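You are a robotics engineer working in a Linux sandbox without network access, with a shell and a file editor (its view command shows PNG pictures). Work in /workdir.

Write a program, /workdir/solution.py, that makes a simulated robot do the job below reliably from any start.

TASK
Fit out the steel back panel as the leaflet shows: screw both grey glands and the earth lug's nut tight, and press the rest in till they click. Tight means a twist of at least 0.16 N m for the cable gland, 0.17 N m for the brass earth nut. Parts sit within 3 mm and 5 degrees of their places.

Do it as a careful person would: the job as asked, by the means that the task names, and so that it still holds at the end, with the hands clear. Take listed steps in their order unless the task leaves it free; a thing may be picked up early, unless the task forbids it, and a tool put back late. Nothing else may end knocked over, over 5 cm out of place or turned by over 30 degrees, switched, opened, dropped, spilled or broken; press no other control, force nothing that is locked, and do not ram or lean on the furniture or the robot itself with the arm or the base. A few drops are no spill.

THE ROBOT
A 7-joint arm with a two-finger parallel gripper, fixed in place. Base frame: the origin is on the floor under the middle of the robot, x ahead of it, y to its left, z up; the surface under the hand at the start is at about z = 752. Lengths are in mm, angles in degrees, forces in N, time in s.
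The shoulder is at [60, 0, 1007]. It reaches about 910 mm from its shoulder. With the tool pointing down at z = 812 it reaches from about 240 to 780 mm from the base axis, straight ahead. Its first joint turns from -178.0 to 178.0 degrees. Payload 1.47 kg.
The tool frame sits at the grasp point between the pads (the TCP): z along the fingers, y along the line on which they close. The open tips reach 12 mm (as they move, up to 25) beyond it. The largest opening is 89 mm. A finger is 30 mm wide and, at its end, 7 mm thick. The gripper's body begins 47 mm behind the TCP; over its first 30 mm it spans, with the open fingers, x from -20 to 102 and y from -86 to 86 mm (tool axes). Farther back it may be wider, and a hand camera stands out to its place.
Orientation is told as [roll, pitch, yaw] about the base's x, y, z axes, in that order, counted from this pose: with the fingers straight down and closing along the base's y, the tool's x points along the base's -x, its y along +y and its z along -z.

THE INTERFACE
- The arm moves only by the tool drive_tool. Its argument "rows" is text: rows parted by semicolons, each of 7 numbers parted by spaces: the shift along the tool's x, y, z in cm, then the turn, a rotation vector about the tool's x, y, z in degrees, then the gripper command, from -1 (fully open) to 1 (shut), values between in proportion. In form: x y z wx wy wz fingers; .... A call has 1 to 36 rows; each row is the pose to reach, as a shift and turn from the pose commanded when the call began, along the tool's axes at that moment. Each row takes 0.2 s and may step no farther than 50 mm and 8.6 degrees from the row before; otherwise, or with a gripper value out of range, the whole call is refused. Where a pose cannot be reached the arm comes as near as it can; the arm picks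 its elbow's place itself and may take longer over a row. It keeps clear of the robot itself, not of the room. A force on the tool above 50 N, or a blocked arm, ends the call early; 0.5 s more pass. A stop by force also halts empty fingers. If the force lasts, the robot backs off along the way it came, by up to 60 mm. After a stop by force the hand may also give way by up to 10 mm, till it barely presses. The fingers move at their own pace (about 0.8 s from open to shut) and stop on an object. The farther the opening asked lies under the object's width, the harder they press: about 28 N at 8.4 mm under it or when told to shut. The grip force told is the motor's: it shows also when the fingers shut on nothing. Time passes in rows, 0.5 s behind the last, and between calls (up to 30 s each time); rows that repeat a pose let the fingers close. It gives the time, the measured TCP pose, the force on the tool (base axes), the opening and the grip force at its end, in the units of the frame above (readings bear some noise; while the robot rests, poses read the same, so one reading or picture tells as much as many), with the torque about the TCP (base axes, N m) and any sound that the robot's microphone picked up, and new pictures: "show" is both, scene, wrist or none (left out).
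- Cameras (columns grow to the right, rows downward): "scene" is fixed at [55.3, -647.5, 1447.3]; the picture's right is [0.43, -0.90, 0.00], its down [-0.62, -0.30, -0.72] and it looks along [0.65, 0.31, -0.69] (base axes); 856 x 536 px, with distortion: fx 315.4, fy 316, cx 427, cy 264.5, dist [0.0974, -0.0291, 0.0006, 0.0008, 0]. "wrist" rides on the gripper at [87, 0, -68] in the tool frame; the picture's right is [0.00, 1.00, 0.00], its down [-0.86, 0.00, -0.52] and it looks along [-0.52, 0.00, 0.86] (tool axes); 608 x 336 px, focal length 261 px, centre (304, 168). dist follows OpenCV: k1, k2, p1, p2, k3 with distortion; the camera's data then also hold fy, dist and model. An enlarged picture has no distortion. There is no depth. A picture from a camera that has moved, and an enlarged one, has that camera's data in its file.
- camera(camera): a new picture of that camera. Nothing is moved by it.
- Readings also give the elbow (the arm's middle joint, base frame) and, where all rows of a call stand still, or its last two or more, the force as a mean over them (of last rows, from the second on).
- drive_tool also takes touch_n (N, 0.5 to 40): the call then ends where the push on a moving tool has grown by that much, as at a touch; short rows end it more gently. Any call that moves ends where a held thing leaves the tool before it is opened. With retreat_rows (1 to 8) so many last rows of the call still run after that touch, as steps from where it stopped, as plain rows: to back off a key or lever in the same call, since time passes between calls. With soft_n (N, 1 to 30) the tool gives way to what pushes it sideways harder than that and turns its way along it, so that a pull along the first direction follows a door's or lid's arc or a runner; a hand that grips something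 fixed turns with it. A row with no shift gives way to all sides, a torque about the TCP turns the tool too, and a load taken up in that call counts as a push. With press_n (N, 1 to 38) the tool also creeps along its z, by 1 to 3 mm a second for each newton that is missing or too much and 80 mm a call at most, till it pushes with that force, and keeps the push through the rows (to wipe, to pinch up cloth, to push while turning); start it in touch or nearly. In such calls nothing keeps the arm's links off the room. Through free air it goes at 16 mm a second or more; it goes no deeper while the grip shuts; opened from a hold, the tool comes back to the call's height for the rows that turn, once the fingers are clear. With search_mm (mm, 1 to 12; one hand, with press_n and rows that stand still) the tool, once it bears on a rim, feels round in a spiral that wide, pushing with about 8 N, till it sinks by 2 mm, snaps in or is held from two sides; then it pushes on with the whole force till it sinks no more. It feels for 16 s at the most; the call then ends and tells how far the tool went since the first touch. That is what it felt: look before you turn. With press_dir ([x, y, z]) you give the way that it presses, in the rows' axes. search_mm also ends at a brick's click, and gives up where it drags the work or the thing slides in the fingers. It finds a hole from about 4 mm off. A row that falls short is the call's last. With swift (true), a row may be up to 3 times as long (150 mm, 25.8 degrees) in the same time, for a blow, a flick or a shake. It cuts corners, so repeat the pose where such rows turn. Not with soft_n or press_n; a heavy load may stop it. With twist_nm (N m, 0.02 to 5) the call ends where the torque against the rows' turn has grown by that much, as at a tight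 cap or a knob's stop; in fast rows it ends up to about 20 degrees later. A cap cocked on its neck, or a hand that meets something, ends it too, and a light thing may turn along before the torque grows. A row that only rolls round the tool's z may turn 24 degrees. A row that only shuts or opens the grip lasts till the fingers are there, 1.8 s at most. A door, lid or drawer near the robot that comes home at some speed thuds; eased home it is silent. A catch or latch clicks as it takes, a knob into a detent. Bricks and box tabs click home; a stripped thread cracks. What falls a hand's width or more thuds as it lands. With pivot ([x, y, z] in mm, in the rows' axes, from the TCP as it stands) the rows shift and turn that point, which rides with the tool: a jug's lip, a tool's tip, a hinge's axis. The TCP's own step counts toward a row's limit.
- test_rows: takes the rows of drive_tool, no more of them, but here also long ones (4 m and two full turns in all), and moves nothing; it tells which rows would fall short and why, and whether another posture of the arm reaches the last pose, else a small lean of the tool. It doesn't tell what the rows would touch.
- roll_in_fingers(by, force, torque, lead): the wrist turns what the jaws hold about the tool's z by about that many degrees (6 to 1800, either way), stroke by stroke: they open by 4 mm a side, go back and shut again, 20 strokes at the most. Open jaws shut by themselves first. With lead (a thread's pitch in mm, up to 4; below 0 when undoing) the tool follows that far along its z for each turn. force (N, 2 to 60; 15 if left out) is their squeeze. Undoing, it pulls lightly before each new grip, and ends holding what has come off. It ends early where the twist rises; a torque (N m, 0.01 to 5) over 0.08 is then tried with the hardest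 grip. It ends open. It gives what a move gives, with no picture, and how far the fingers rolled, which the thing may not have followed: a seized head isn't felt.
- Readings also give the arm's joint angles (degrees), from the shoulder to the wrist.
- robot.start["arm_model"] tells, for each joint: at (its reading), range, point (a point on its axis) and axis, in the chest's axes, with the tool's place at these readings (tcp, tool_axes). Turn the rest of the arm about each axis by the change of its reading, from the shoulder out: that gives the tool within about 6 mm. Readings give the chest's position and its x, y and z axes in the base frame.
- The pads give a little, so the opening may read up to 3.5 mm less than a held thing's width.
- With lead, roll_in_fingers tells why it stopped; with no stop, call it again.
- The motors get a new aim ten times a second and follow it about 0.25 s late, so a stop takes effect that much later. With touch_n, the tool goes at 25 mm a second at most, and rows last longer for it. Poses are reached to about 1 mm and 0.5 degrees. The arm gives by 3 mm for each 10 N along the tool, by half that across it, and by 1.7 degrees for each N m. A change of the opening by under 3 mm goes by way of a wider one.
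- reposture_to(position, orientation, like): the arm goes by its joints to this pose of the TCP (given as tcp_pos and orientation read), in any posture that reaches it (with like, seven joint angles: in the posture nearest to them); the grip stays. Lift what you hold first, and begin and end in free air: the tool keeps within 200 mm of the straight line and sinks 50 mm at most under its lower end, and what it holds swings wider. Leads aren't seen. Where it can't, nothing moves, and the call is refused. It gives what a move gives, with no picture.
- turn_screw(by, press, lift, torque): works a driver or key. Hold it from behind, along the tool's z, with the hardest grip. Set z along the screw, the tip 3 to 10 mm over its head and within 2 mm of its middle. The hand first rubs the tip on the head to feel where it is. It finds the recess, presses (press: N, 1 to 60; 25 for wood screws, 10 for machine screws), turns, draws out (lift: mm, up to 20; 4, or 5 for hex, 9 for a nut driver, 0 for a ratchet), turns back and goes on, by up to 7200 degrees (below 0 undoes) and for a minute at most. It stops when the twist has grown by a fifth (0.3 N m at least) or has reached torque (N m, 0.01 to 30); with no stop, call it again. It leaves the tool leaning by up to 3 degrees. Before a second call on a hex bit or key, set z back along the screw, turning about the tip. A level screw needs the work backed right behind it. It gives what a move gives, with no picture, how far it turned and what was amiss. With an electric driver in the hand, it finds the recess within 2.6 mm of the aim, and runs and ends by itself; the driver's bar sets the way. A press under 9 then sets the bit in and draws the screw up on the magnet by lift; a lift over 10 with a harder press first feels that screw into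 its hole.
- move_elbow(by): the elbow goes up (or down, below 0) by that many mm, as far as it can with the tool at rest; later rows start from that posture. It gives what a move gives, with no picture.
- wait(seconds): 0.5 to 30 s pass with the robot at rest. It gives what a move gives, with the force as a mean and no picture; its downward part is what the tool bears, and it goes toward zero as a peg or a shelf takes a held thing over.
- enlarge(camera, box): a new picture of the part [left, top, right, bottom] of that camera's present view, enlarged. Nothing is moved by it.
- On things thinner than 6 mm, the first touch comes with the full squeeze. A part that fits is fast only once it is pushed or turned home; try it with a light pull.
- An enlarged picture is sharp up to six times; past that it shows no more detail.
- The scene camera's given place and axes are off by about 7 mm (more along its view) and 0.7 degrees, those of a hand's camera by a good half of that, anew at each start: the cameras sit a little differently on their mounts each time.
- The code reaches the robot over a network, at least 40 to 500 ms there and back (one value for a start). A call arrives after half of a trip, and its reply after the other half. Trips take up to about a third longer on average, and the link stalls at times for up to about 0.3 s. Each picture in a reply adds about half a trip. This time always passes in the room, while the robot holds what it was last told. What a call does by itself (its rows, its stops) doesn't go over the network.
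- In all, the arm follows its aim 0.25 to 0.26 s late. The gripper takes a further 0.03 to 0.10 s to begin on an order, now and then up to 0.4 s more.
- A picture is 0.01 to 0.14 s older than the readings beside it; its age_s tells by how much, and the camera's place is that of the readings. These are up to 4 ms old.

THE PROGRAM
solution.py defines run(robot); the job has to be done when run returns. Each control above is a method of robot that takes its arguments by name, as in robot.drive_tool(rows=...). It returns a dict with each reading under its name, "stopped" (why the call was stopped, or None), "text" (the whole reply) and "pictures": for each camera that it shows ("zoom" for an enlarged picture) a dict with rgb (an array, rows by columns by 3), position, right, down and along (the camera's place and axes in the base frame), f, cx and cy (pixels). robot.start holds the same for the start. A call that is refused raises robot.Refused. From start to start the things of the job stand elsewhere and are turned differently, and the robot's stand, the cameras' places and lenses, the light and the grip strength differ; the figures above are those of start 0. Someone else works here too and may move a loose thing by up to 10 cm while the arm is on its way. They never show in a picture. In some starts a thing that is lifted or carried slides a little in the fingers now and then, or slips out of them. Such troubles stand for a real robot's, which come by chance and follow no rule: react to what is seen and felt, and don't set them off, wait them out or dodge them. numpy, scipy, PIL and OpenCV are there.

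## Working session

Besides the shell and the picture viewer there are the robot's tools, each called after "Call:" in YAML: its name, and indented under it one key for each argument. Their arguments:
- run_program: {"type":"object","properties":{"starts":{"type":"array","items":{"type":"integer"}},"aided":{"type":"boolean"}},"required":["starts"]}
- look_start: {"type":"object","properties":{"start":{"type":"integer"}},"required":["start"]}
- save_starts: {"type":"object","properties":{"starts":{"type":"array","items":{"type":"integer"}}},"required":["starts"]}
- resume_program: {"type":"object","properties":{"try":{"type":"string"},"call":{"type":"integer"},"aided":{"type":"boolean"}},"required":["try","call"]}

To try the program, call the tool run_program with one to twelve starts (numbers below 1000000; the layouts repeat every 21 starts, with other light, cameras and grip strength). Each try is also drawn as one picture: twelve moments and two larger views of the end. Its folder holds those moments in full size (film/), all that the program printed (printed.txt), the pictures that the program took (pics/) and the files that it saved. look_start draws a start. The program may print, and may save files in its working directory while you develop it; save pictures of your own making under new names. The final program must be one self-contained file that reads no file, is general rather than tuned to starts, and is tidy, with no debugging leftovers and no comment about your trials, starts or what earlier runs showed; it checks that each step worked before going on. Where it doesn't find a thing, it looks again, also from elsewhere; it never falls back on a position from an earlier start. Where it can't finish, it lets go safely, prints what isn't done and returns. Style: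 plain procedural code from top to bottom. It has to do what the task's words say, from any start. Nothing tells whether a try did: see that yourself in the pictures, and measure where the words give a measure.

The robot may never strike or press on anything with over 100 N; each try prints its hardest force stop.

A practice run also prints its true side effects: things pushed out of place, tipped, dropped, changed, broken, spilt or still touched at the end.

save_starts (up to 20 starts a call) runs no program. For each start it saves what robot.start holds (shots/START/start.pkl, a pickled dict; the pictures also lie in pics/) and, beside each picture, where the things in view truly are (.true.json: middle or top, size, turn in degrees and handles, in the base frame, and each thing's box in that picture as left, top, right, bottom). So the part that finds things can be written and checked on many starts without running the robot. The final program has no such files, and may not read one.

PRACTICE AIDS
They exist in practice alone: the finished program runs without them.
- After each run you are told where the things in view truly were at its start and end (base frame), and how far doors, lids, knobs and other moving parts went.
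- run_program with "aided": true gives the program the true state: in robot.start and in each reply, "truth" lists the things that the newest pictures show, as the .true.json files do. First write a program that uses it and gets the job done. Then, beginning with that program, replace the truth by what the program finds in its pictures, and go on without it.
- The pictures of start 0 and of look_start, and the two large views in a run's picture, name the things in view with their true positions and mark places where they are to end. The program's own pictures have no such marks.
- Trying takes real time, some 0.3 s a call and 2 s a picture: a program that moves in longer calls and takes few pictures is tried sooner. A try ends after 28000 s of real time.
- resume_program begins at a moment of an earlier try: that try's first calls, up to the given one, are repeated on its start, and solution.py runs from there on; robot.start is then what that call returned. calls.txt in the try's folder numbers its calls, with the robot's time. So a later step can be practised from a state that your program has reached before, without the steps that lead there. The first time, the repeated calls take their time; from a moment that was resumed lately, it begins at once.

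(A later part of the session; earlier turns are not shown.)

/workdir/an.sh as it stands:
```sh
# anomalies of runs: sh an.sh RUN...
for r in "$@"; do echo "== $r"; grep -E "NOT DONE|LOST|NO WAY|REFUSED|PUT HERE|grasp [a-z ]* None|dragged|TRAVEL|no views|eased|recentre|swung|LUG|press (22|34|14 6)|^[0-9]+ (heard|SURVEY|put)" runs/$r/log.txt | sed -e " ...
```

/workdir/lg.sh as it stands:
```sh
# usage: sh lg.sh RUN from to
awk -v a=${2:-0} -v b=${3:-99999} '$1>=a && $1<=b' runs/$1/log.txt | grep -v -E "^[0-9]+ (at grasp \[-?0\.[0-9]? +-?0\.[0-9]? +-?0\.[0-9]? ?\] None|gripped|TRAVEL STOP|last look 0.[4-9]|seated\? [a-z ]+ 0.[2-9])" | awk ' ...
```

Call:
run_program:
  starts: [1,9,7,2,0,5,6,8]
  aided: true

```text
start 1: the program ran to its end; ended at 978 s after 511 calls; force stops 0; side effects: none; picture: runs/025_start1/film.png
truly, at the start (base frame, mm): earth lug middle [709.0, 168.0, 767.0], turned -45.0 degrees; rubber buffer middle [157.0, 329.0, 750.0], turned 75.0 degrees; rubber buffer middle [136.0, 594.0, 750.0], turned 133.0 degrees; rubber buffer middle [377.0, 686.0, 750.0], turned -172.0 degrees; rubber buffer middle [190.0, 425.0, 758.0], turned 16.0 degrees; stepped grommet middle [494.0, 479.0, 752.0], turned 108.0 degrees; stepped grommet middle [431.0, 528.0, 752.0], turned 25.0 degrees; stepped grommet middle [225.0, 322.0, 752.0], turned 71.0 degrees; cable clip middle [818.0, 35.0, 751.0], turned 169.0 degrees; cable clip middle [782.0, 229.0, 751.0], turned 120.0 degrees; cable clip middle [605.0, -84.0, 751.0], turned 173.0 degrees; vent grille middle [265.0, 598.0, 757.0], turned -45.0 degrees; green signal lamp middle [545.0, -42.0, 754.0], turned -144.0 degrees; red signal lamp middle [677.0, -120.0, 754.0],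 turned -177.0 degrees; cable gland middle [481.0, 23.0, 758.0], turned 21.0 degrees; cable gland middle [354.0, 141.0, 758.0], turned -135.0 degrees
truly, at the end (base frame, mm): earth lug middle [248.0, 420.0, 747.0], turned -145.0 degrees; rubber buffer middle [157.0, 329.0, 750.0], turned 75.0 degrees; rubber buffer middle [136.0, 594.0, 750.0], turned 133.0 degrees; rubber buffer middle [377.0, 686.0, 750.0], turned -172.0 degrees; stepped grommet middle [494.0, 479.0, 752.0], turned 108.0 degrees; stepped grommet middle [431.0, 528.0, 752.0], turned 25.0 degrees; stepped grommet middle [225.0, 322.0, 752.0], turned 71.0 degrees; cable clip middle [782.0, 229.0, 751.0], turned 120.0 degrees; cable clip middle [16.0, 526.0, 751.0], turned -90.0 degrees; vent grille middle [265.0, 598.0, 757.0], turned -45.0 degrees; green signal lamp middle [545.0, -42.0, 754.0], turned -144.0 degrees; red signal lamp middle [677.0, -120.0, 754.0], turned -177.0 degrees; cable gland middle [481.0, 23.0, 758.0], turned 21.0 degrees; cable gland middle [354.0, 141.0, 758.0], turned -135.0 degrees; panel leaflet middle [684.0, 503.0, 873.0], turned -43.0 degrees
Not done: lug

start 9: the program ran to its end; ended at 553 s after 372 calls; force stops 0; side effects: none; picture: runs/025_start9/film.png
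truly, at the start (base frame, mm): earth lug middle [670.0, -83.0, 767.0], turned -90.0 degrees; rubber buffer middle [709.0, 427.0, 751.0], turned 17.0 degrees; rubber buffer middle [659.0, 526.0, 753.0], turned 139.0 degrees; rubber buffer middle [735.0, 264.0, 751.0], turned -59.0 degrees; rubber buffer middle [435.0, 350.0, 750.0], turned -74.0 degrees; stepped grommet middle [424.0, 570.0, 752.0], turned 9.0 degrees; stepped grommet middle [449.0, 642.0, 752.0], turned -171.0 degrees; stepped grommet middle [436.0, 248.0, 752.0], turned -94.0 degrees; cable clip middle [720.0, -32.0, 751.0], turned -175.0 degrees; cable clip middle [484.0, -21.0, 751.0], turned 0.0 degrees; cable clip middle [439.0, -53.0, 752.0], turned 130.0 degrees; vent grille middle [798.0, 445.0, 748.0], turned -133.0 degrees; green signal lamp middle [382.0, -124.0, 754.0], turned -72.0 degrees; red signal lamp middle [395.0, -189.0, 754.0], turned 26.0 degrees; cable gland middle [407.0, 142.0, 758.0], turned 23.0 degrees; cable gland middle [401.0, 75.0, 758.0], turned 142.0 degrees
truly, at the end (base frame, mm): earth lug middle [551.0, 118.0, 777.0], turned -57.0 degrees; rubber buffer middle [659.0, 526.0, 753.0], turned 139.0 degrees; rubber buffer middle [735.0, 264.0, 751.0], turned -59.0 degrees; rubber buffer middle [435.0, 350.0, 750.0], turned -74.0 degrees; stepped grommet middle [424.0, 570.0, 752.0], turned 9.0 degrees; stepped grommet middle [449.0, 642.0, 752.0], turned -171.0 degrees; stepped grommet middle [436.0, 248.0, 752.0], turned -94.0 degrees; cable clip middle [720.0, -32.0, 751.0], turned -175.0 degrees; cable clip middle [484.0, -21.0, 751.0], turned 0.0 degrees; cable clip middle [439.0, -53.0, 752.0], turned 130.0 degrees; vent grille middle [798.0, 445.0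, 748.0], turned -133.0 degrees; green signal lamp middle [382.0, -124.0, 754.0], turned -72.0 degrees; red signal lamp middle [395.0, -189.0, 754.0], turned 26.0 degrees; cable gland middle [407.0, 142.0, 758.0], turned 23.0 degrees; cable gland middle [401.0, 75.0, 758.0], turned 142.0 degrees; brass earth nut middle [709.0, 2.0, 750.0], turned -97.0 degrees
Not done: lug, nut

start 7: the program ran to its end; ended at 1222 s after 695 calls; force stops 0; side effects: none; picture: runs/025_start7/film.png
truly, at the start (base frame, mm): earth lug middle [571.0, -136.0, 767.0], turned -98.0 degrees; rubber buffer middle [296.0, 562.0, 750.0], turned -169.0 degrees; rubber buffer middle [661.0, 416.0, 750.0], turned 94.0 degrees; rubber buffer middle [383.0, 407.0, 758.0], turned 52.0 degrees; rubber buffer middle [379.0, 599.0, 750.0], turned -49.0 degrees; stepped grommet middle [298.0, 199.0, 752.0], turned -72.0 degrees; stepped grommet middle [309.0, 261.0, 752.0], turned 70.0 degrees; stepped grommet middle [574.0, 615.0, 752.0], turned -29.0 degrees; cable clip middle [626.0, 131.0, 751.0], turned 76.0 degrees; cable clip middle [444.0, -164.0, 760.0], turned 1.0 degrees; cable clip middle [297.0, -44.0, 751.0], turned 15.0 degrees; vent grille middle [301.0, 481.0, 748.0], turned -3.0 degrees; green signal lamp middle [521.0, -335.0, 754.0], turned 134.0 degrees; red signal lamp middle [332.0, 151.0, 754.0], turned 91.0 degrees; cable gland middle [310.0, -92.0, 758.0], turned 20.0 degrees; cable gland middle [327.0, 40.0, 758.0], turned -123.0 degrees
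truly, at the end (base frame, mm): earth lug middle [504.0, 134.0, 777.0], turned 42.0 degrees; rubber buffer middle [296.0, 562.0, 750.0], turned -169.0 degrees; rubber buffer middle [661.0, 416.0, 750.0], turned 94.0 degrees; rubber buffer middle [383.0, 407.0, 758.0], turned 52.0 degrees; rubber buffer middle [379.0, 599.0, 750.0], turned -49.0 degrees; stepped grommet middle [298.0, 199.0, 752.0], turned -72.0 degrees; stepped grommet middle [309.0, 261.0, 752.0], turned 70.0 degrees; stepped grommet middle [574.0, 615.0, 752.0], turned -29.0 degrees; cable clip middle [626.0, 131.0, 751.0], turned 76.0 degrees; cable clip middle [444.0, -164.0, 760.0], turned 1.0 degrees; cable clip middle [297.0, -44.0, 751.0], turned 15.0 degrees; vent grille middle [301.0, 481.0, 748.0], turned -3.0 degrees; green signal lamp middle [521.0, -335.0, 754.0], turned 134.0 degrees; red signal lamp middle [332.0, 151.0, 754.0], turned 91.0 degrees; cable gland middle [310.0, -92.0, 758.0], turned 20.0 degrees; cable gland middle [327.0, 40.0, 758.0], turned -123.0 degrees
Not done: lug

start 2: the program ran to its end; ended at 400 s after 243 calls; force stops 0; side effects: none; picture: runs/025_start2/film.png
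truly, at the start (base frame, mm): earth lug middle [620.0, -283.0, 767.0], turned -90.0 degrees; rubber buffer middle [334.0, 244.0, 750.0], turned 73.0 degrees; rubber buffer middle [413.0, 223.0, 757.0], turned 124.0 degrees; rubber buffer middle [704.0, 246.0, 750.0], turned 80.0 degrees; rubber buffer middle [600.0, 458.0, 750.0], turned 37.0 degrees; stepped grommet middle [352.0, 172.0, 752.0], turned 97.0 degrees; stepped grommet middle [696.0, 16.0, 752.0], turned -110.0 degrees; stepped grommet middle [370.0, 305.0, 752.0], turned 141.0 degrees; cable clip middle [379.0, -450.0, 751.0], turned 96.0 degrees; cable clip middle [360.0, -356.0, 751.0], turned 127.0 degrees; cable clip middle [367.0, -66.0, 751.0], turned 157.0 degrees; vent grille middle [610.0, 335.0, 757.0], turned -90.0 degrees; green signal lamp middle [656.0, -170.0, 754.0], turned -42.0 degrees; red signal lamp middle [703.0, -408.0, 754.0], turned -126.0 degrees; cable gland middle [717.0, -345.0, 758.0], turned 119.0 degrees; cable gland middle [347.0, -193.0, 758.0], turned 65.0 degrees
truly, at the end (base frame, mm): earth lug middle [562.0, 93.0, 759.0], turned -109.0 degrees; rubber buffer middle [334.0, 244.0, 750.0], turned 73.0 degrees; rubber buffer middle [413.0, 223.0, 757.0], turned 124.0 degrees; rubber buffer middle [704.0, 246.0, 750.0], turned 80.0 degrees; rubber buffer middle [600.0, 458.0, 750.0], turned 37.0 degrees; stepped grommet middle [352.0, 172.0, 752.0], turned 97.0 degrees; stepped grommet middle [696.0, 16.0, 752.0], turned -110.0 degrees; stepped grommet middle [370.0, 305.0, 752.0], turned 141.0 degrees; cable clip middle [379.0, -450.0, 751.0], turned 96.0 degrees; cable clip middle [360.0, -356.0, 751.0], turned 127.0 degrees; cable clip middle [367.0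, -66.0, 751.0], turned 157.0 degrees; vent grille middle [610.0, 335.0, 757.0], turned -90.0 degrees; green signal lamp middle [656.0, -170.0, 754.0], turned -42.0 degrees; cable gland middle [347.0, -193.0, 758.0], turned 65.0 degrees; brass earth nut middle [503.0, -366.0, 765.0], turned -57.0 degrees; panel leaflet middle [837.0, -55.0, 873.0], turned -88.0 degrees
Not done: lug

start 0: the program ran to its end; ended at 1575 s after 716 calls; force stops 0; side effects: none; picture: runs/025_start0/film.png
truly, at the start (base frame, mm): earth lug middle [570.0, -83.0, 767.0], turned -90.0 degrees; rubber buffer middle [574.0, 610.0, 750.0], turned -172.0 degrees; rubber buffer middle [295.0, 516.0, 750.0], turned -77.0 degrees; rubber buffer middle [656.0, 485.0, 750.0], turned 167.0 degrees; rubber buffer middle [298.0, 567.0, 750.0], turned 2.0 degrees; stepped grommet middle [614.0, 308.0, 755.0], turned -106.0 degrees; stepped grommet middle [456.0, 647.0, 752.0], turned 127.0 degrees; stepped grommet middle [472.0, 421.0, 764.0], turned -169.0 degrees; cable clip middle [315.0, 159.0, 751.0], turned 51.0 degrees; cable clip middle [316.0, -185.0, 751.0], turned 45.0 degrees; cable clip middle [613.0, -109.0, 751.0], turned -1.0 degrees; vent grille middle [298.0, 337.0, 748.0], turned -64.0 degrees; green signal lamp middle [301.0, -16.0, 754.0], turned -25.0 degrees; red signal lamp middle [611.0, 97.0, 754.0], turned -141.0 degrees; cable gland middle [617.0, -156.0, 758.0], turned -99.0 degrees; cable gland middle [769.0, -112.0, 758.0], turned -24.0 degrees
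truly, at the end (base frame, mm): earth lug middle [475.0, 341.0, 774.0], turned -91.0 degrees; rubber buffer middle [574.0, 610.0, 750.0], turned -172.0 degrees; rubber buffer middle [295.0, 516.0, 750.0], turned -77.0 degrees; rubber buffer middle [656.0, 485.0, 750.0], turned 167.0 degrees; rubber buffer middle [298.0, 567.0, 750.0], turned 2.0 degrees; stepped grommet middle [614.0, 308.0, 755.0], turned -106.0 degrees; stepped grommet middle [429.0, -3.0, 767.0], turned 178.0 degrees; stepped grommet middle [413.0, 215.0, 776.0], turned 101.0 degrees; cable clip middle [475.0, 70.0, 774.0], turned 90.0 degrees; cable clip middle [316.0, -185.0, 751.0], turned 45.0 degrees; cable clip middle [613.0, -109.0, 751.0], turned -1.0 degrees; vent grille middle [298.0, 337.0, 748.0], turned -64.0 degrees; green signal lamp middle [301.0, -16.0, 754.0], turned -25.0 degrees; red signal lamp middle [611.0, 97.0, 754.0], turned -141.0 degrees; cable gland middle [413.0, 88.0, 780.0], turned 0.0 degrees; cable gland middle [467.0, -64.0, 774.0], turned -180.0 degrees
The panel is fitted out.

start 5: the program ran to its end; ended at 2042 s after 1102 calls; force stops 0; side effects: none; picture: runs/025_start5/film.png
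truly, at the start (base frame, mm): earth lug middle [344.0, -462.0, 767.0], turned -135.0 degrees; rubber buffer middle [518.0, 27.0, 750.0], turned 136.0 degrees; rubber buffer middle [748.0, 218.0, 750.0], turned -63.0 degrees; rubber buffer middle [388.0, -59.0, 750.0], turned 26.0 degrees; rubber buffer middle [804.0, 63.0, 750.0], turned 58.0 degrees; stepped grommet middle [543.0, 129.0, 752.0], turned 52.0 degrees; stepped grommet middle [597.0, 172.0, 752.0], turned -112.0 degrees; stepped grommet middle [697.0, 196.0, 752.0], turned 158.0 degrees; cable clip middle [205.0, -231.0, 751.0], turned -3.0 degrees; cable clip middle [187.0, -522.0, 751.0], turned -98.0 degrees; cable clip middle [391.0, -522.0, 751.0], turned -124.0 degrees; vent grille middle [774.0, -18.0, 757.0], turned -135.0 degrees; green signal lamp middle [209.0, -600.0, 754.0], turned 35.0 degrees; red signal lamp middle [359.0, -566.0, 754.0], turned -54.0 degrees; cable gland middle [576.0, -316.0, 758.0], turned -134.0 degrees; cable gland middle [33.0, -389.0, 758.0], turned 26.0 degrees
truly, at the end (base frame, mm): earth lug middle [344.0, -462.0, 767.0], turned -135.0 degrees; rubber buffer middle [518.0, 27.0, 750.0], turned 136.0 degrees; rubber buffer middle [748.0, 218.0, 750.0], turned -63.0 degrees; rubber buffer middle [388.0, -59.0, 750.0], turned 26.0 degrees; rubber buffer middle [804.0, 63.0, 750.0], turned 58.0 degrees; stepped grommet middle [543.0, 129.0, 752.0], turned 52.0 degrees; stepped grommet middle [479.0, -105.0, 776.0], turned -159.0 degrees; stepped grommet middle [697.0, 196.0, 752.0], turned 158.0 degrees; cable clip middle [205.0, -231.0, 751.0], turned -3.0 degrees; cable clip middle [187.0, -522.0, 751.0], turned -98.0 degrees; cable clip middle [463.0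, -209.0, 774.0], turned 45.0 degrees; vent grille middle [-5.0, -476.0, 748.0], turned 105.0 degrees; green signal lamp middle [209.0, -600.0, 754.0], turned 35.0 degrees; red signal lamp middle [359.0, -566.0, 754.0], turned -54.0 degrees; cable gland middle [576.0, -316.0, 758.0], turned -134.0 degrees; cable gland middle [400.0, -184.0, 780.0], turned -55.0 degrees
Not done: grille, lug

start 6: the program ran to its end; ended at 1119 s after 747 calls; force stops 0; side effects: none; picture: runs/025_start6/film.png
truly, at the start (base frame, mm): earth lug middle [570.0, -133.0, 767.0], turned -90.0 degrees; rubber buffer middle [503.0, 560.0, 751.0], turned 166.0 degrees; rubber buffer middle [385.0, 567.0, 750.0], turned 70.0 degrees; rubber buffer middle [297.0, 377.0, 750.0], turned 63.0 degrees; rubber buffer middle [610.0, 404.0, 751.0], turned 98.0 degrees; stepped grommet middle [287.0, 172.0, 752.0], turned -157.0 degrees; stepped grommet middle [329.0, 102.0, 752.0], turned 29.0 degrees; stepped grommet middle [617.0, 250.0, 752.0], turned -93.0 degrees; cable clip middle [297.0, -249.0, 751.0], turned 157.0 degrees; cable clip middle [639.0, -90.0, 751.0], turned -37.0 degrees; cable clip middle [680.0, -199.0, 751.0], turned -14.0 degrees; vent grille middle [738.0, 523.0, 748.0], turned 173.0 degrees; green signal lamp middle [554.0, -264.0, 754.0], turned 52.0 degrees; red signal lamp middle [629.0, 107.0, 754.0], turned 160.0 degrees; cable gland middle [733.0, -133.0, 758.0], turned 0.0 degrees; cable gland middle [330.0, -18.0, 758.0], turned -73.0 degrees
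truly, at the end (base frame, mm): earth lug middle [475.0, 291.0, 774.0], turned -90.0 degrees; rubber buffer middle [566.0, -93.0, 771.0], turned -17.0 degrees; rubber buffer middle [558.0, -18.0, 773.0], turned -12.0 degrees; rubber buffer middle [297.0, 377.0, 750.0], turned 63.0 degrees; rubber buffer middle [610.0, 404.0, 751.0], turned 98.0 degrees; stepped grommet middle [282.0, 218.0, 752.0], turned -128.0 degrees; stepped grommet middle [329.0, 102.0, 752.0], turned 29.0 degrees; stepped grommet middle [413.0, 265.0, 776.0], turned 113.0 degrees; cable clip middle [297.0, -249.0, 751.0], turned 157.0 degrees; cable clip middle [475.0, 75.0, 774.0], turned -90.0 degrees; cable clip middle [680.0, -199.0, 751.0], turned -14.0 degrees; vent grille middle [738.0, 523.0, 748.0], turned 173.0 degrees; green signal lamp middle [537.0, 110.0, 775.0], turned 77.0 degrees; red signal lamp middle [629.0, 107.0, 754.0], turned 160.0 degrees; cable gland middle [733.0, -133.0, 758.0], turned 0.0 degrees; cable gland middle [330.0, -18.0, 758.0], turned -73.0 degrees
The panel is fitted out.

start 8: the program ran to its end; ended at 1106 s after 681 calls; force stops 0; side effects: none; picture: runs/025_start8/film.png
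truly, at the start (base frame, mm): earth lug middle [344.0, -533.0, 767.0], turned -135.0 degrees; rubber buffer middle [465.0, -39.0, 750.0], turned 23.0 degrees; rubber buffer middle [626.0, 74.0, 751.0], turned -111.0 degrees; rubber buffer middle [517.0, 36.0, 750.0], turned 176.0 degrees; rubber buffer middle [725.0, 75.0, 750.0], turned -58.0 degrees; stepped grommet middle [552.0, 79.0, 752.0], turned 124.0 degrees; stepped grommet middle [875.0, 20.0, 752.0], turned -96.0 degrees; stepped grommet middle [786.0, -62.0, 757.0], turned -171.0 degrees; cable clip middle [274.0, -245.0, 751.0], turned -11.0 degrees; cable clip middle [57.0, -506.0, 751.0], turned 43.0 degrees; cable clip middle [139.0, -358.0, 751.0], turned 130.0 degrees; vent grille middle [723.0, -230.0, 751.0], turned -147.0 degrees; green signal lamp middle [294.0, -392.0, 759.0], turned -59.0 degrees; red signal lamp middle [327.0, -181.0, 754.0], turned -180.0 degrees; cable gland middle [275.0, -517.0, 766.0], turned 143.0 degrees; cable gland middle [438.0, -648.0, 758.0], turned -73.0 degrees
truly, at the end (base frame, mm): earth lug middle [577.0, -165.0, 774.0], turned -135.0 degrees; rubber buffer middle [465.0, -39.0, 750.0], turned 23.0 degrees; rubber buffer middle [537.0, -88.0, 773.0], turned 106.0 degrees; rubber buffer middle [517.0, 36.0, 750.0], turned 176.0 degrees; rubber buffer middle [646.0, -60.0, 758.0], turned -23.0 degrees; stepped grommet middle [552.0, 79.0, 752.0], turned 124.0 degrees; stepped grommet middle [875.0, 20.0, 752.0], turned -96.0 degrees; stepped grommet middle [786.0, -62.0, 757.0], turned -171.0 degrees; cable clip middle [274.0, -245.0, 751.0], turned -11.0 degrees; cable clip middle [57.0, -506.0, 751.0], turned 43.0 degrees; cable clip middle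 [385.0, -357.0, 774.0], turned 45.0 degrees; vent grille middle [723.0, -230.0, 751.0], turned -147.0 degrees; green signal lamp middle [294.0, -392.0, 759.0], turned -59.0 degrees; red signal lamp middle [454.0, -376.0, 775.0], turned 104.0 degrees; cable gland middle [275.0, -517.0, 766.0], turned 143.0 degrees; cable gland middle [354.0, -300.0, 780.0], turned -57.0 degrees
The panel is fitted out.
```

```bash
cd /workdir; for k in 1 9 7 2; do echo "=== $k"; sh lg.sh 025_start$k 0 99999 130 | sed -e 's/SURVEY.*/SURVEY/' | grep -v -E "cal |origin|which|furniture"; done
```

```text
=== 1
118 SURVEY
145 inspect brass 1.00 -> lug 0.65 [282.8 95.4 27.9] t0 3 e[-0.4 -1. 0.6] t0
145 --- grasp lug direct True lean 0 tool 0 x 10 open 26 rest 0
174 DROP lug [ 420. -150. 80.] 0
235 SURVEY
275 inspect brass 1.00 -> lug -0.05 [272.6 111.9 33.6] t55 5 no truth
351 SURVEY
369 inspect green 0.92 -> green lamp 0.60 [ 315. -169.1 15.3] t1 3 e[-0.8 -0.7 1. ] t0
390 inspect brass 0.87 -> nut 0.62 [221.3 -34.3 20.3] t53 3 no truth
413 inspect green 0.69 -> lug 0.60 [ 410.4 -160.6 4.8] t179 3 e[-0.4 -1.1 0.5] t180
434 inspect white 0.80 -> clip 0.67 [ 377.5 -160.4 11.3] t42 3 e[-0.5 -0.8 0. ] t43
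460 inspect red 0.87 -> red lamp 0.68 [ 463.4 -130.6 15.2] t1 3 e[-0.7 -0.4 1. ] t0
460 --- grasp lug None
460 --- grasp clip direct False lean 30 tool 12 x 2 open 27 rest 0
502 hold 0.55 [-0. -0.3 -0.2] 0.8 e[ 0.1 -0.1 0.4] t1
509 put [-460. -142. 0.] [0.9 0.1 0.4] [0.6, 0.4, 1.4] True
514 --- grasp lug direct False lean 150 tool 30 x 14 open 26 rest 90
537 at grasp [ 0.1 -0.6 0.1] None
553 hold 0.40 [-1. 0.4 -0.7] 0.8 e[-1.6 -0.8 1.4] t90
560 put [-511. -66. 13.] [-0.5 -0.8 5.1] [0.1, 0.2, 1.3] True
583 inspect green 0.60 -> lug 0.57 [-508.7 -63.4 22.7] t90 3 e[-0.1 -1.2 0.4] t90
583 --- grasp lug direct False lean 60 tool 30 x -15 open 26 rest 0
622 hold 0.60 [-0.4 0.4 -0.3] 1.2 e[-0.1 -0.9 -1.7] t0
628 put [-538. -93. 0.] [ 0.3 0.9 -0.8] [0.6, -0.7, 2.2] False
653 inspect green 0.57 -> lug 0.69 [-540.3 -102.9 4.9] t1 3 e[-0.4 -0.8 0.6] t0
653 --- grasp lug direct True lean 0 tool 0 x 10 open 26 rest 0
692 DROP lug [-223. -2. 85.] 40
748 SURVEY
768 inspect green 0.92 -> green lamp 0.58 [ 315.1 -169.1 15.2] t1 3 e[-0.7 -0.8 0.9] t0
789 inspect brass 0.92 -> nut 0.66 [221.5 -34.3 20.3] t53 3 no truth
812 inspect green 0.64 -> lug 0.50 [-221.2 -53. 7.5] t88 3 e[-0.6 -1.2 0.2] t90
833 inspect black 0.60 -> buffer 0.56 [-266.4 -90.3 18.9] t3 3 e[-0.9 -0.6 0.7] t0
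833 --- grasp lug None
833 --- grasp buffer direct False lean 0 tool 0 x 0 open 37 rest 0
865 hold 0.49 [-0.3 -0.1 1. ] 3.0 e[-0.6 -1.1 0.3] t1
871 put [-540. -152. 0.] [0.5 0.2 2. ] [1.2, -0.1, 0.1] True
875 --- grasp lug None
895 inspect green 0.50 -> lug 0.53 [-221.4 -53.1 7.4] t89 3 e[-0.8 -1.2 0.2] t90
895 --- grasp lug None
918 inspect green 0.53 -> lug 0.46 [-221.3 -53. 7.4] t88 3 e[-0.6 -1.2 0.1] t90
918 --- grasp lug None
943 inspect green 0.46 -> lug 0.45 [-221.4 -53. 7.3] t89 3 e[-0.7 -1.1 -0. ] t90
943 --- grasp lug None
966 inspect green 0.45 -> lug 0.46 [-221.1 -53. 7.2] t88 3 e[-0.6 -1.3 -0.1] t90
966 --- grasp lug None
978 heard [] cpu 199
=== 9
89 SURVEY
107 inspect brass 1.00 -> lug 0.61 [282.8 95.1 27.7] t1 3 e[-0.4 0.1 0.5] t0
107 --- grasp lug direct True lean 0 tool 0 x 10 open 26 rest 0
131 at grasp [ 0.1 -0.3 -0.1] None
137 DROP lug [215. 70. 96.] 0
175 SURVEY
191 inspect brass 1.91 -> lug 0.66 [274.5 41.7 20.9] t1 3 e[-0.7 0.4 0.7] t0
191 --- grasp lug direct True lean 0 tool 0 x 8 open 26 rest 0
213 at grasp [ 0.1 0.4 -0.1] None
217 REFUSED [ -5. 26. -3. 103. 2. 51. 158.] [ 28. 31. 0. 99. -42. 68. -143.]
230 DROP lug [67. 20. 88.] 40
274 SURVEY
308 inspect brass 1.90 -> lug -0.09 [129.3 16.4 37.2] t15 5 no truth
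341 inspect brass 1.00 -> lug 0.00 [270. 111. 31.1] t59 5 no truth
390 SURVEY
410 inspect brass 1.86 -> lug 0.50 [ 81.8 -23.9 37.2] t87 3 e[-0.3 0.2 -0. ] t90
410 --- grasp lug None
444 inspect brass 0.50 -> lug 0.57 [ 81.9 -24.3 37. ] t89 3 e[-0.6 0. -0.3] t90
444 --- grasp lug None
474 inspect brass 0.57 -> lug 0.56 [ 81.9 -24.3 37.2] t89 3 e[-0.6 0.1 -0. ] t90
474 --- grasp lug None
503 inspect brass 0.56 -> lug 0.57 [ 81.9 -24.3 37. ] t89 3 e[-0.7 0.1 -0.3] t90
503 --- grasp lug None
534 inspect brass 0.57 -> lug 0.58 [ 82. -24.2 37.3] t89 3 e[-0.6 0. 0.1] t90
534 --- grasp lug None
553 heard [] cpu 143
=== 7
112 SURVEY
132 inspect brass 1.00 -> lug 0.63 [285.8 96. 28. ] t0 3 e[-0.5 -0.9 0.8] t0
132 --- grasp lug direct True lean 0 tool 0 x 10 open 26 rest 0
164 DROP lug [68. 48. 87.] 40
218 SURVEY
238 inspect brass 1.85 -> lug 0.52 [36.9 60.8 34.9] t178 3 e[-0.6 -1. 0.6] t180
238 --- grasp lug direct False lean 150 tool 30 x 14 open 26 rest 90
255 last look 0.38 [-0.1 -0.2 0. ]
266 at grasp [ 0. -0. -0.3] None
280 hold 0.38 [-0.8 0.4 -0.5] 0.1 e[-0.1 -0.6 -1.8] t90
286 put [ 481. -146. 12.] [-0. 0.1 5. ] [-0.2, -0.6, 0.5] True
306 inspect brass 0.52 -> lug 0.53 [ 483.3 -152.1 4.9] t1 3 e[17.3 3.7 0.6] t0
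306 --- grasp lug direct True lean 0 tool 0 x 10 open 26 rest 0
339 DROP lug [-101. 9. 95.] 55
397 SURVEY
436 inspect brass 1.00 -> lug 0.01 [286.3 109.1 29.2] t52 5 no truth
503 SURVEY
528 inspect brass 1.85 -> lug 0.53 [-99.3 -99.3 34.8] t179 3 e[-0.6 -0.7 0.5] t180
547 inspect blue 1.09 -> grommet 0.74 [-111. -166.3 13.5] t0 3 e[-0.6 -1. 1.2] t0
547 --- grasp lug direct False lean 150 tool 30 x 14 open 38 rest 90
566 at grasp [ 0.3 -0.1 0.1] None
584 hold 0.41 [ 0.7 0.2 -3.1] 2.0 e[-0.6 -0. 0. ] t88
589 put [501. -56. 12.] [-0.3 0.6 7. ] [-0.7, 0.1, 0.5] True
609 inspect brass 0.53 -> lug 0.54 [499.8 -51. 22.2] t90 3 e[-0.6 -0.9 -0.1] t90
609 --- grasp lug direct False lean 60 tool 30 x -15 open 26 rest 0
648 hold 0.55 [-0.5 0.4 -0.2] 2.2 e[-0.4 -0.3 -0.8] t0
654 put [497. -43. 0.] [-0.1 -0.2 -0.2] [0.5, -0.5, 1.4] True
678 inspect brass 0.54 -> lug 0.71 [500.7 -52.7 4.9] t1 3 e[-0.3 -0.8 0.6] t0
678 --- grasp lug direct True lean 0 tool 0 x 10 open 26 rest 0
711 DROP lug [367. -51. 83.] 55
767 SURVEY
784 inspect green 0.88 -> green lamp 0.59 [484.6 46.3 15.4] t1 3 e[-0.3 -0.7 1.1] t0
803 inspect brass 0.76 -> nut 0.67 [374.5 20.8 25.6] t1 3 no truth
824 inspect green 0.58 -> lug 0.57 [329.7 -95.6 21.1] t179 3 e[-0.1 -0.7 0.8] t180
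824 --- grasp lug direct False lean 120 tool 60 x -13 open 26 rest 90
853 at grasp [ 0.4 0.2 -0.4] None
857 REFUSED [ -62. 17. 2. 136. 56. 72. -154.] [-64. 10. 0. 137. 56. 33. 67.]
872 hold 0.51 [ 1.5 -0.5 0.2] 4.7 e[-0.9 0.2 0.1] t101
878 put [ 540. -146. 12.] [-0.1 -0.3 1.8] [-0.1, 0.5, 0.5] True
895 inspect green 0.57 -> lug 0.56 [ 541. -147.2 22.2] t90 3 e[-0.8 -1. -0.1] t90
895 --- grasp lug direct False lean 60 tool 30 x -15 open 26 rest 0
923 REFUSED [-41. 20. -2. 114. -21. 69. -32.] [-35. 46. 0. 86. -31. 100. 155.]
932 hold 0.64 [ 0.4 -0.4 -0.1] 2.4 e[ 0.1 -0.7 0.2] t0
939 put [ 540. -132. 0.] [-0.8 0.1 0.1] [-0.4, 1.0, -0.6] True
962 inspect green 0.56 -> lug 0.65 [ 540.8 -123.2 5. ] t0 3 e[-0.8 -0.9 0.7] t0
962 --- grasp lug direct True lean 0 tool 0 x 10 open 26 rest 0
983 at grasp [ 0.2 -0.1 0.7] None
995 DROP lug [ 23. -29. 94.] 55
1046 SURVEY
1066 inspect brass 1.86 -> lug 0.54 [16.1 28.7 37.2] t90 3 e[-0.7 -1.2 -0.1] t90
1066 --- grasp lug None
1104 inspect brass 0.54 -> lug 0.63 [16. 28.9 37.4] t90 3 e[-0.5 -1.1 0.1] t90
1104 --- grasp lug None
1136 inspect brass 0.63 -> lug 0.64 [16. 28.9 37.1] t90 3 e[-0.5 -1.1 -0.2] t90
1136 --- grasp lug None
1169 inspect brass 0.64 -> lug 0.64 [16.1 28.9 37.4] t90 3 e[-0.5 -1.2 0.1] t90
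1169 --- grasp lug None
1201 inspect brass 0.64 -> lug 0.46 [ 3.3 43.2 36.6] t90 3 e[13.8 11.6 -0.7] t90
1201 --- grasp lug None
1222 heard [] cpu 209
=== 2
86 SURVEY
103 inspect brass 1.00 -> lug 0.61 [282.8 95.1 27.6] t1 3 e[ 0.6 -0.8 0.3] t0
103 --- grasp lug direct True lean 0 tool 0 x 10 open 26 rest 0
135 DROP lug [-51. 24. 92.] 40
175 SURVEY
208 inspect brass 1.81 -> lug 0.21 [-74.8 33.1 20.7] t89 5 e[ -3.1 -19.2 1.4] t90
208 --- grasp lug None
251 inspect brass 0.21 -> lug 0.16 [-74.8 35.2 18.1] t84 5 e[ -1. -19.2 -1.1] t90
251 --- grasp lug None
290 inspect brass 0.16 -> lug 0.16 [-74.7 33.4 19.1] t89 5 e[ -2.8 -19.3 -0.2] t90
290 --- grasp lug None
328 inspect brass 0.16 -> lug 0.17 [-91. 35.9 18.9] t90 5 e[-0.3 -3. -0.3] t90
328 --- grasp lug None
377 inspect brass 0.17 -> lug 0.18 [-74.8 34.8 21.8] t88 5 e[ -1.4 -19.2 2.5] t90
377 --- grasp lug None
400 heard [] cpu 133
```

```bash
cd /workdir && for k in 5 0; do echo "=== $k"; sh lg.sh 025_start$k 0 99999 125 | sed -e 's/SURVEY.*/SURVEY/' | grep -v -E "cal |origin|which|furniture|^[0-9]+ (hold 0.[3-9]|press|depth|roll|lowered|lug |at grasp|LUG)"; done
```

```text
=== 5
104 SURVEY
126 inspect white 0.86 -> gland 0.70 [ 451.8 -176.3 18.5] t0 3 e[-0.3 -0.2 0.1] t0
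126 --- grasp gland direct True lean 0 tool 0 x -0 open 42 rest 0
158 DROP gland [191. -74. 88.] 0
206 SURVEY
224 inspect white 1.02 -> gland 0.65 [244.1 -38.6 29.2] t94 3 e[-0.9 0.3 -0.2] t93
224 --- grasp gland direct False lean 60 tool 30 x -4 open 40 rest 0
253 REFUSED [-72. 8. -0. 135. 38. 52. 47.] [-118. 28. 0. 120. 51. 79. -151.]
267 put [ 460. -142. 0.] [-0.2 0.6 1.6] [0.9, 0.8, 1.3] True
283 inspect white 0.65 -> gland 0.61 [ 459.9 -142.5 18.1] t0 3 e[-1. 0.2 -0.3] t0
283 --- grasp gland direct True lean 0 tool 0 x -0 open 42 rest 0
428 DONE gland []
441 inspect blue 1.10 -> grommet 0.79 [-343.6 -174.8 13.3] t0 3 e[-0.6 0.1 0.8] t0
441 --- grasp grommet direct True lean 0 tool 0 x 0 open 41 rest 0
470 DROP grommet [-70. 52. 78.] 0
522 SURVEY
543 inspect blue 2.00 -> grommet 0.66 [-69.2 50.4 22. ] t180 3 e[-0.5 -0.2 -2.4] t0
543 --- grasp grommet direct False lean 150 tool 30 x 1 open 41 rest 90
591 put [ 460. -154. 15.] [-0.2 0.4 0.4] [-0.5, -1.0, 0.2] True
610 inspect blue 0.66 -> grommet 0.65 [ 460.4 -145.9 15.1] t92 3 e[-0.8 0.3 -0.3] t90
610 --- grasp grommet direct False lean 60 tool 30 x -5 open 41 rest 0
637 REFUSED [-92. 1. -5. 150. 70. 24. 65.] [-118. 28. 0. 119. 51. 78. -151.]
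657 put [ 460. -142. 0.] [0.2 0. 0.9] [0.0, -0.2, 0.9] True
673 inspect blue 0.65 -> grommet 0.78 [ 461. -142.7 13.2] t0 3 e[-1. -0.4 0.8] t0
673 --- grasp grommet direct True lean 0 tool 0 x 0 open 41 rest 0
717 DONE grommet ['snap']
731 inspect white 0.84 -> clip 0.83 [292.9 170.2 11.1] t1 3 e[-0.9 0.1 -0.4] t0
731 --- grasp clip direct True lean 0 tool 0 x 0 open 27 rest 0
763 DROP clip [110. 65. 93.] 0
812 SURVEY
830 inspect white 1.83 -> clip 0.37 [110.7 64.2 41.1] t1 3 e[-1. -0.1 -0.4] t0
830 --- grasp clip direct True lean 0 tool 0 x 0 open 27 rest 0
844 last look 0.28 [-0. -0.1 -0. ]
879 DONE clip ['snap']
897 inspect black 1.46 -> grille 0.73 [-334.8 84.8 17.5] t0 3 e[-0.3 0.3 0.1] t0
897 --- grasp grille direct True lean 0 tool 0 x 0 open 65 rest 0
930 DROP grille [-99. 43. 76.] 0
979 SURVEY
1012 inspect black 2.00 -> grille 0.32 [-113.7 43.1 38.5] t0 5 e[ 9.8 10.4 0.1] t0
1012 --- grasp grille direct False lean 0 tool 0 x -2 open 65 rest 0
1036 last look 0.14 [-0.1 -0.1 0. ]
1060 hold 0.23 [-4.1 0.3 1.2] -1.4 e[ 2.8 -10.2 -1.2] t0
1067 put [ 540. -142. 0.] [ 1.4 0.1 -0.8] [-0.5, -1.3, 0.2] True
1086 inspect black 0.32 -> grille 0.48 [ 534. -151.2 8.6] t0 3 e[-0.7 -0.1 0.1] t0
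1086 --- grasp grille direct False lean 0 tool 0 x 0 open 65 rest 0
1123 put [ 540. -142. 0.] [-0.6 -0.2 0. ] [-0.3, -0.5, -0.3] True
1142 inspect black 0.48 -> grille 0.45 [ 541. -142.1 8.6] t0 3 e[-0.1 -0.4 0.2] t0
1142 --- grasp grille direct False lean 0 tool 0 x 0 open 65 rest 0
1180 put [ 540. -142. 0.] [ 0.6 -0.9 0.1] [0.2, -0.1, 0.9] True
1199 inspect black 0.45 -> grille 0.48 [ 540.4 -141.7 8.5] t0 3 e[-0.4 -0.3 0.1] t0
1199 --- grasp grille direct False lean 0 tool 0 x 0 open 65 rest 0
1236 put [ 540. -142. 0.] [-0.1 0.1 0.4] [-0.6, -0.3, 0.7] True
1255 inspect black 0.48 -> grille 0.46 [ 540.6 -142.8 8.5] t0 3 e[-0.4 0.4 0.1] t0
1255 --- grasp grille direct False lean 0 tool 0 x 0 open 65 rest 0
1291 put [ 540. -142. 0.] [-0.1 0.3 0.1] [-0.4, 0.7, 0.9] True
1310 inspect black 0.46 -> grille 0.46 [ 540.2 -142.7 8.4] t0 3 e[ 0. -0.4 -0. ] t0
1310 --- grasp grille direct False lean 0 tool 0 x 0 open 65 rest 0
1344 put [ 540. -142. 0.] [ 0.5 -0.4 0.2] [-0.1, -0.9, -0.3] True
1363 inspect black 0.46 -> grille 0.47 [ 540.2 -141.9 8.5] t0 3 e[-0.4 -0.1 0. ] t0
1363 --- grasp grille direct False lean 0 tool 0 x 0 open 65 rest 0
1398 put [ 540. -142. 0.] [-1. -0.5 0.5] [0.2, -0.6, -0.9] True
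1417 inspect black 0.47 -> grille 0.45 [ 541.3 -142.2 8.5] t0 3 e[-0.4 0.5 0. ] t0
1417 --- grasp grille direct False lean 0 tool 0 x 0 open 65 rest 0
1453 put [ 540. -142. 0.] [ 0.5 -1.2 -0.1] [-0.8, -0.5, -1.0] True
1473 inspect black 0.45 -> grille 0.48 [ 540.9 -141. 8.4] t0 3 e[-0.4 -0.1 -0. ] t0
1473 --- grasp grille direct False lean 0 tool 0 x 0 open 65 rest 0
1504 put [ 540. -142. 0.] [-0.5 -0.4 0.3] [0.7, -0.5, 0.5] True
1523 inspect black 0.48 -> grille 0.45 [ 541. -142.6 8.5] t0 3 e[-0.5 -0. 0. ] t0
1523 --- grasp grille direct False lean 0 tool 0 x 0 open 65 rest 0
1557 put [ 540. -142. 0.] [ 0.1 0.3 -0.5] [-0.3, 0.7, -0.2] True
1576 inspect black 0.45 -> grille 0.44 [ 540.2 -142.2 8.5] t0 3 e[-0.6 0.2 0.1] t0
1576 --- grasp grille direct False lean 0 tool 0 x 0 open 65 rest 0
1609 put [ 540. -142. 0.] [-0.7 -0.9 0.6] [-0.2, -0.4, 0.5] True
1628 inspect black 0.44 -> grille 0.46 [ 541.2 -142.5 8.4] t0 3 e[-0.5 -0.3 0. ] t0
1628 --- grasp grille direct False lean 0 tool 0 x 0 open 65 rest 0
1662 put [ 540. -142. 0.] [-0.2 -0.4 0.4] [-0.5, -1.0, -0.4] True
1681 inspect black 0.46 -> grille 0.47 [ 541. -141.9 8.5] t0 3 e[-1. -0.6 0. ] t0
1681 --- grasp grille direct False lean 0 tool 0 x 0 open 65 rest 0
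1718 put [ 540. -142. 0.] [-0.3 -0.2 0.2] [0.4, -0.2, -0.4] True
1737 inspect black 0.47 -> grille 0.46 [ 540.8 -142.2 8.3] t0 3 e[-0.1 -0.3 -0.1] t0
1737 --- grasp grille direct False lean 0 tool 0 x 0 open 65 rest 0
1772 put [ 540. -142. 0.] [ 0.1 -0.2 0.8] [-0.3, -0.3, 0.9] True
1791 inspect black 0.46 -> grille 0.44 [ 540.5 -141.6 8.4] t0 3 e[-0.4 -0.5 -0.1] t0
1791 --- grasp grille direct False lean 0 tool 0 x 0 open 65 rest 0
1823 put [ 540. -142. 0.] [ 1.1 -0.3 0.5] [0.2, 0.1, 1.0] True
1842 inspect black 0.44 -> grille 0.46 [ 539.9 -141.5 8.4] t0 3 e[-1. -0. -0.1] t0
1842 --- grasp grille direct False lean 0 tool 0 x 0 open 65 rest 0
1878 put [ 540. -142. 0.] [-0. 0.2 0.3] [-0.6, 0.3, -0.4] True
1897 inspect black 0.46 -> grille 0.46 [ 540.5 -142.4 8.5] t0 3 e[-1. 0.2 0.1] t0
1897 --- grasp grille direct False lean 0 tool 0 x 0 open 65 rest 0
1932 put [ 540. -142. 0.] [ 0.1 -0.1 0.3] [-0.5, 0.2, 1.9] True
1951 inspect black 0.46 -> grille 0.46 [ 540.6 -142. 8.5] t0 3 e[-0.8 -0.2 0.1] t0
1951 --- grasp grille direct False lean 0 tool 0 x 0 open 65 rest 0
1987 put [ 540. -142. 0.] [-0.1 -0. -0.1] [-0.3, 0.7, 0.4] True
2006 inspect black 0.46 -> grille 0.48 [ 540.8 -142. 8.5] t0 3 e[-0.9 -0.3 0.1] t0
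2006 --- grasp grille direct False lean 0 tool 0 x 0 open 65 rest 0
2037 put [ 540. -142. 0.] [ 0.2 -0.7 0.5] [0.0, -0.3, -0.5] True
2042 heard ['snap'] cpu 273
=== 0
122 SURVEY
151 inspect white 0.95 -> gland 0.73 [311. 294.4 18.6] t0 3 e[-0. 1. 0.1] t0
151 --- grasp gland direct False lean 0 tool 0 x 0 open 40 rest 0
198 put [470. 48. 0.] [-0.9 0. 0.2] [-0.1, 0.6, 0.0] True
216 inspect white 0.73 -> gland 0.66 [469.8 46.1 18.8] t0 3 e[-0.3 0.3 0.3] t0
216 --- grasp gland direct True lean 0 tool 0 x -0 open 42 rest 0
245 DROP gland [264. -8. 71.] 0
304 SURVEY
328 inspect white 0.94 -> clip 0.76 [ 40.7 -159.8 11.3] t0 3 e[-0.1 0.5 -0.2] t0
357 inspect white 0.92 -> gland 0.69 [355.8 142.3 18.6] t0 3 e[-0.1 0.3 0.1] t0
357 --- grasp gland direct True lean 0 tool 0 x 8 open 42 rest 0
402 recentre [-7.9 -0.3 0.6]
509 DONE gland []
528 inspect blue 1.11 -> grommet 0.75 [-447.2 -19.3 13.3] t0 3 e[-0.4 0.4 0.8] t0
528 --- grasp grommet direct False lean 15 tool 15 x 0 open 41 rest 0
568 put [470. 18. 0.] [-0.1 -0.3 -0.8] [-0.2, -0.2, 0.1] False
586 inspect blue 0.75 -> grommet 0.76 [469. 17.6 13.5] t0 3 e[0.1 0.1 1.1] t0
586 --- grasp grommet direct True lean 0 tool 0 x 0 open 41 rest 0
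613 DROP grommet [233. -15. 112.] 0
676 SURVEY
700 inspect blue 1.10 -> grommet 0.72 [-221. -3. 24.5] t4 3 e[-0.2 0.1 0.1] t4
700 --- grasp grommet direct True lean 0 tool 0 x -8 open 41 rest 0
754 DONE grommet ['snap']
768 inspect white 0.94 -> clip 0.64 [ 40.7 -159.8 11.1] t0 3 e[-0. 0.5 -0.3] t0
768 --- grasp clip direct True lean 0 tool 0 x 0 open 27 rest 0
804 DROP clip [113. -28. 103.] 0
868 SURVEY
888 inspect white 1.86 -> clip 0.36 [ 96.4 -38.8 38.4] t91 3 e[-0.1 0.8 -0.1] t90
888 --- grasp clip None
921 dragged 25 -20 [-49. -50. 0.] [-0. 0. -3.5] [0.2, 0.2, -0.5] []
938 inspect white 0.36 -> clip 0.42 [ 57. -76. 41.4] t179 3 e[-0.2 0.2 -0. ] t180
938 --- grasp clip direct False lean 150 tool 30 x -2 open 27 rest 90
981 put [ 473. -112. 12.] [ 0.1 -1.4 2. ] [0.4, -0.4, 1.4] True
1002 inspect white 0.42 -> clip 0.61 [ 471.4 -106.1 12.2] t90 3 e[-0.6 0.8 -0.2] t90
1002 --- grasp clip direct False lean 60 tool 30 x -5 open 27 rest 0
1011 last look 0.29 [-0.3 -0.1 0. ]
1026 REFUSED [-27. 20. -2. 120. -23. 64. -32.] [-25. 53. 0. 78. -22. 105. 161.]
1046 put [470. -92. 0.] [0.7 0.9 0.5] [0.3, -1.1, 0.4] True
1068 inspect white 0.61 -> clip 0.78 [468.4 -90.9 11.1] t1 3 e[-0.3 0.8 -0.4] t0
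1068 --- grasp clip direct True lean 0 tool 0 x 0 open 27 rest 0
1114 DONE clip ['snap']
1129 inspect brass 1.00 -> lug 0.67 [282.8 95.1 27.7] t0 3 e[-0.3 0.3 0.2] t0
1129 --- grasp lug direct True lean 0 tool 0 x -0 open 26 rest 0
1210 DONE lug []
1239 inspect brass 0.78 -> nut 0.69 [338. -22.6 25.5] t1 3 no truth
1239 --- grasp nut direct True lean 0 tool 0 x 0 open 35 rest 0
1273 DROP nut [ 21. -23. 88.] 0
1333 SURVEY
1353 inspect brass 1.97 -> nut 0.65 [ 21.2 -22.6 39.5] t1 3 no truth
1353 --- grasp nut direct True lean 0 tool 0 x 0 open 35 rest 0
1528 recentre [ 0.6 -0.2 2.1]
1562 DONE nut []
1574 heard [] cpu 166
```

```bash
cd /workdir && for k in 6 8; do echo "=== $k"; sh lg.sh 025_start$k 0 99999 115 | sed -e 's/SURVEY.*/SURVEY/' | grep -v -E "cal |origin|which|furniture|^[0-9]+ (hold 0.[3-9]|press|depth|roll|lowered|lug |at grasp|LUG|REFUSED|put )"; done; grep SURVEY runs/025_start5/log.txt | tail -1 | tr ' ' '\n' | grep '/40@'
```

```text
=== 6
94 SURVEY
114 inspect blue 1.12 -> grommet 0.76 [ -22.3 -188.5 13.3] t0 3 e[0.2 0. 1.1] t0
114 --- grasp grommet direct True lean 0 tool 0 x -4 open 41 rest 0
138 DROP grommet [ -66. -117. 77.] 0
184 SURVEY
203 inspect blue 1.11 -> grommet 0.78 [-100.7 141.9 13.2] t0 3 e[ 0.8 -0.2 1. ] t0
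203 --- grasp grommet direct True lean 0 tool 0 x 2 open 41 rest 0
246 DONE grommet ['snap']
262 inspect white 0.92 -> gland 0.72 [282.3 258.9 18.5] t0 3 e[ 1. -0.5 0.3] t0
280 inspect white 0.86 -> clip 0.68 [239.2 164.5 11.3] t0 3 e[ 0.7 -0.2 0. ] t0
280 --- grasp clip direct True lean 0 tool 0 x 0 open 27 rest 0
310 DROP clip [83. 41. 76.] 0
356 SURVEY
372 inspect white 1.86 -> clip 0.35 [83.4 39.2 41.1] t1 3 e[ 0.7 -0.2 -0.2] t0
372 --- grasp clip direct True lean 0 tool 0 x 0 open 27 rest 0
389 last look 0.33 [ 0. 0.1 -0. ]
430 inspect white 0.35 -> clip -0.08 [82. 55.5 41.6] t4 5 no truth
482 SURVEY
500 inspect white 1.79 -> clip 0.34 [158.5 8.9 37.9] t90 3 e[ 1.2 -0.2 -0.4] t90
500 --- grasp clip direct False lean 60 tool 30 x -3 open 35 rest 0
571 inspect white 0.34 -> clip 0.73 [ 470.4 -110.8 11. ] t1 3 e[ 0.9 -0.8 -0.2] t0
571 --- grasp clip direct True lean 0 tool 0 x 0 open 27 rest 0
608 DONE clip ['snap']
621 inspect green 0.91 -> green lamp 0.61 [413.7 80. 14.9] t1 3 e[ 0.9 -0.5 0.7] t0
621 --- grasp green lamp direct True lean 0 tool 0 x -8 open 34 rest 0
654 DROP green lamp [148. 48. 79.] 0
695 SURVEY
710 inspect green 1.95 -> green lamp 0.47 [139.9 48.5 44.9] t1 3 e[ 0.9 -0.6 0.7] t0
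710 --- grasp green lamp direct True lean 0 tool 0 x 0 open 34 rest 0
747 DONE green lamp ['snap']
760 inspect brass 1.00 -> lug 0.65 [282.6 95.6 27.6] t0 3 e[ 0.7 -0.5 0.4] t0
760 --- grasp lug direct True lean 0 tool 0 x 10 open 26 rest 0
821 DONE lug []
844 inspect black 1.48 -> grille 0.85 [-373.5 262.3 8.8] t0 3 e[ 0.8 -0.7 0.5] t0
878 inspect black 1.34 -> buffer -0.02 [-364.4 73. 14.4] t43 5 no truth
902 inspect black 0.96 -> buffer 0.58 [-410.1 26.8 10.7] t42 3 e[ 0.4 -0.6 -0.5] t42
902 --- grasp buffer direct False lean 45 tool 3 x -11 open 37 rest 0
969 inspect black 0.58 -> buffer 0.61 [472. 20.1 10.6] t2 3 e[ 0.9 -0.7 0.4] t0
969 --- grasp buffer direct True lean 0 tool 0 x 0 open 37 rest 0
990 DROP buffer [216. 84. 98.] 0
1034 SURVEY
1062 inspect black 1.47 -> grille 0.85 [-373.3 262.3 8.6] t0 3 e[ 0.8 -0.9 0.4] t0
1080 inspect black 0.94 -> buffer 0.61 [-416.9 -90.7 10.7] t2 3 e[ 0.9 -0.6 0.5] t0
1080 --- grasp buffer direct True lean 0 tool 0 x -8 open 37 rest 0
1117 DONE buffer ['snap']
1119 heard ['snap'] cpu 192
=== 8
94 SURVEY
118 inspect white 0.88 -> gland 0.74 [299.7 242.5 18.4] t0 3 e[-0.9 0.5 -0. ] t0
118 --- grasp gland direct False lean 15 tool 15 x -1 open 40 rest 0
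165 inspect white 0.74 -> gland 0.77 [ 540.8 -153. 18.4] t0 3 e[-0.2 1.2 -0.1] t0
165 --- grasp gland direct True lean 0 tool 0 x -0 open 42 rest 0
189 DROP gland [296. -77. 104.] 0
235 SURVEY
251 inspect white 0.87 -> clip 0.59 [ 304.6 -173.6 11. ] t1 3 e[ 0.1 1. -0.4] t0
268 inspect white 0.84 -> gland 0.66 [296.8 -77. 34.5] t0 3 e[-0.1 1.2 0. ] t0
268 --- grasp gland direct True lean 0 tool 0 x -4 open 42 rest 0
321 searched [0.1 0.4 5.2]
321 recentre [ 3. -2.4 0.7]
424 DONE gland []
424 --- grasp clip direct True lean 0 tool 0 x 0 open 27 rest 0
449 DROP clip [-70. 52. 75.] 0
492 SURVEY
511 inspect white 1.95 -> clip 0.57 [-70.6 52.8 22.9] t2 3 e[-0.6 0.6 -0.6] t0
511 --- grasp clip direct True lean 0 tool 0 x 0 open 27 rest 0
560 DONE clip ['snap']
571 inspect red 0.90 -> red lamp 0.72 [ 46.7 -165.7 15. ] t1 3 e[-0.1 0.9 0.5] t0
571 --- grasp red lamp direct True lean 0 tool 0 x 0 open 34 rest 0
597 DROP red lamp [114. 8. 103.] 0
646 SURVEY
664 inspect red 1.98 -> red lamp 0.66 [20.1 1.2 41.2] t101 3 e[-0.2 0.8 -0.2] t100
664 --- grasp red lamp direct False lean 105 tool 4 x -0 open 34 rest 90
715 inspect red 0.66 -> red lamp 0.69 [ 540.3 -154.5 11.3] t91 3 e[ 0.1 0.6 -0.1] t90
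715 --- grasp red lamp direct False lean 60 tool 30 x -2 open 34 rest 0
766 inspect red 0.69 -> red lamp 0.71 [ 539.9 -153.3 14.7] t1 3 e[-0.7 1. 0.3] t0
766 --- grasp red lamp direct True lean 0 tool 0 x 0 open 34 rest 0
801 DONE red lamp ['snap']
815 inspect brass 1.00 -> lug 0.67 [283.2 94.9 27.7] t1 3 e[0.2 1.4 0.3] t0
815 --- grasp lug direct True lean 0 tool 0 x 10 open 26 rest 0
865 DONE lug []
887 inspect black 1.47 -> grille 0.66 [-198.2 149.2 11. ] t6 3 e[-0.3 0.8 -0.5] t7
922 inspect black 1.34 -> buffer 0.02 [-305.6 72.3 17.4] t99 5 no truth
950 inspect black 0.94 -> buffer 0.57 [-415.7 -64.7 10.5] t2 3 e[-0. 0.8 0.1] t0
950 --- grasp buffer direct True lean 0 tool 0 x -10 open 37 rest 0
978 DROP buffer [-209. -49. 82.] 0
1025 SURVEY
1048 inspect black 1.46 -> grille 0.65 [-198.1 149.2 11.1] t6 3 e[-0.3 0.7 -0.3] t7
1065 inspect black 0.93 -> buffer 0.54 [-344.8 -134.6 10.7] t42 3 e[-0.5 1. -0.8] t43
1065 --- grasp buffer direct True lean 0 tool 42 x 10 open 37 rest 0
1105 DONE buffer ['snap']
1106 heard ['snap'] cpu 170
brass:1.00/40@285,95
black:0.22/40@436,-152
black:0.23/40@24,-62
black:0.21/40@74,-58
black:2.00/40@-130,46
black:2.00/40@-72,56
```

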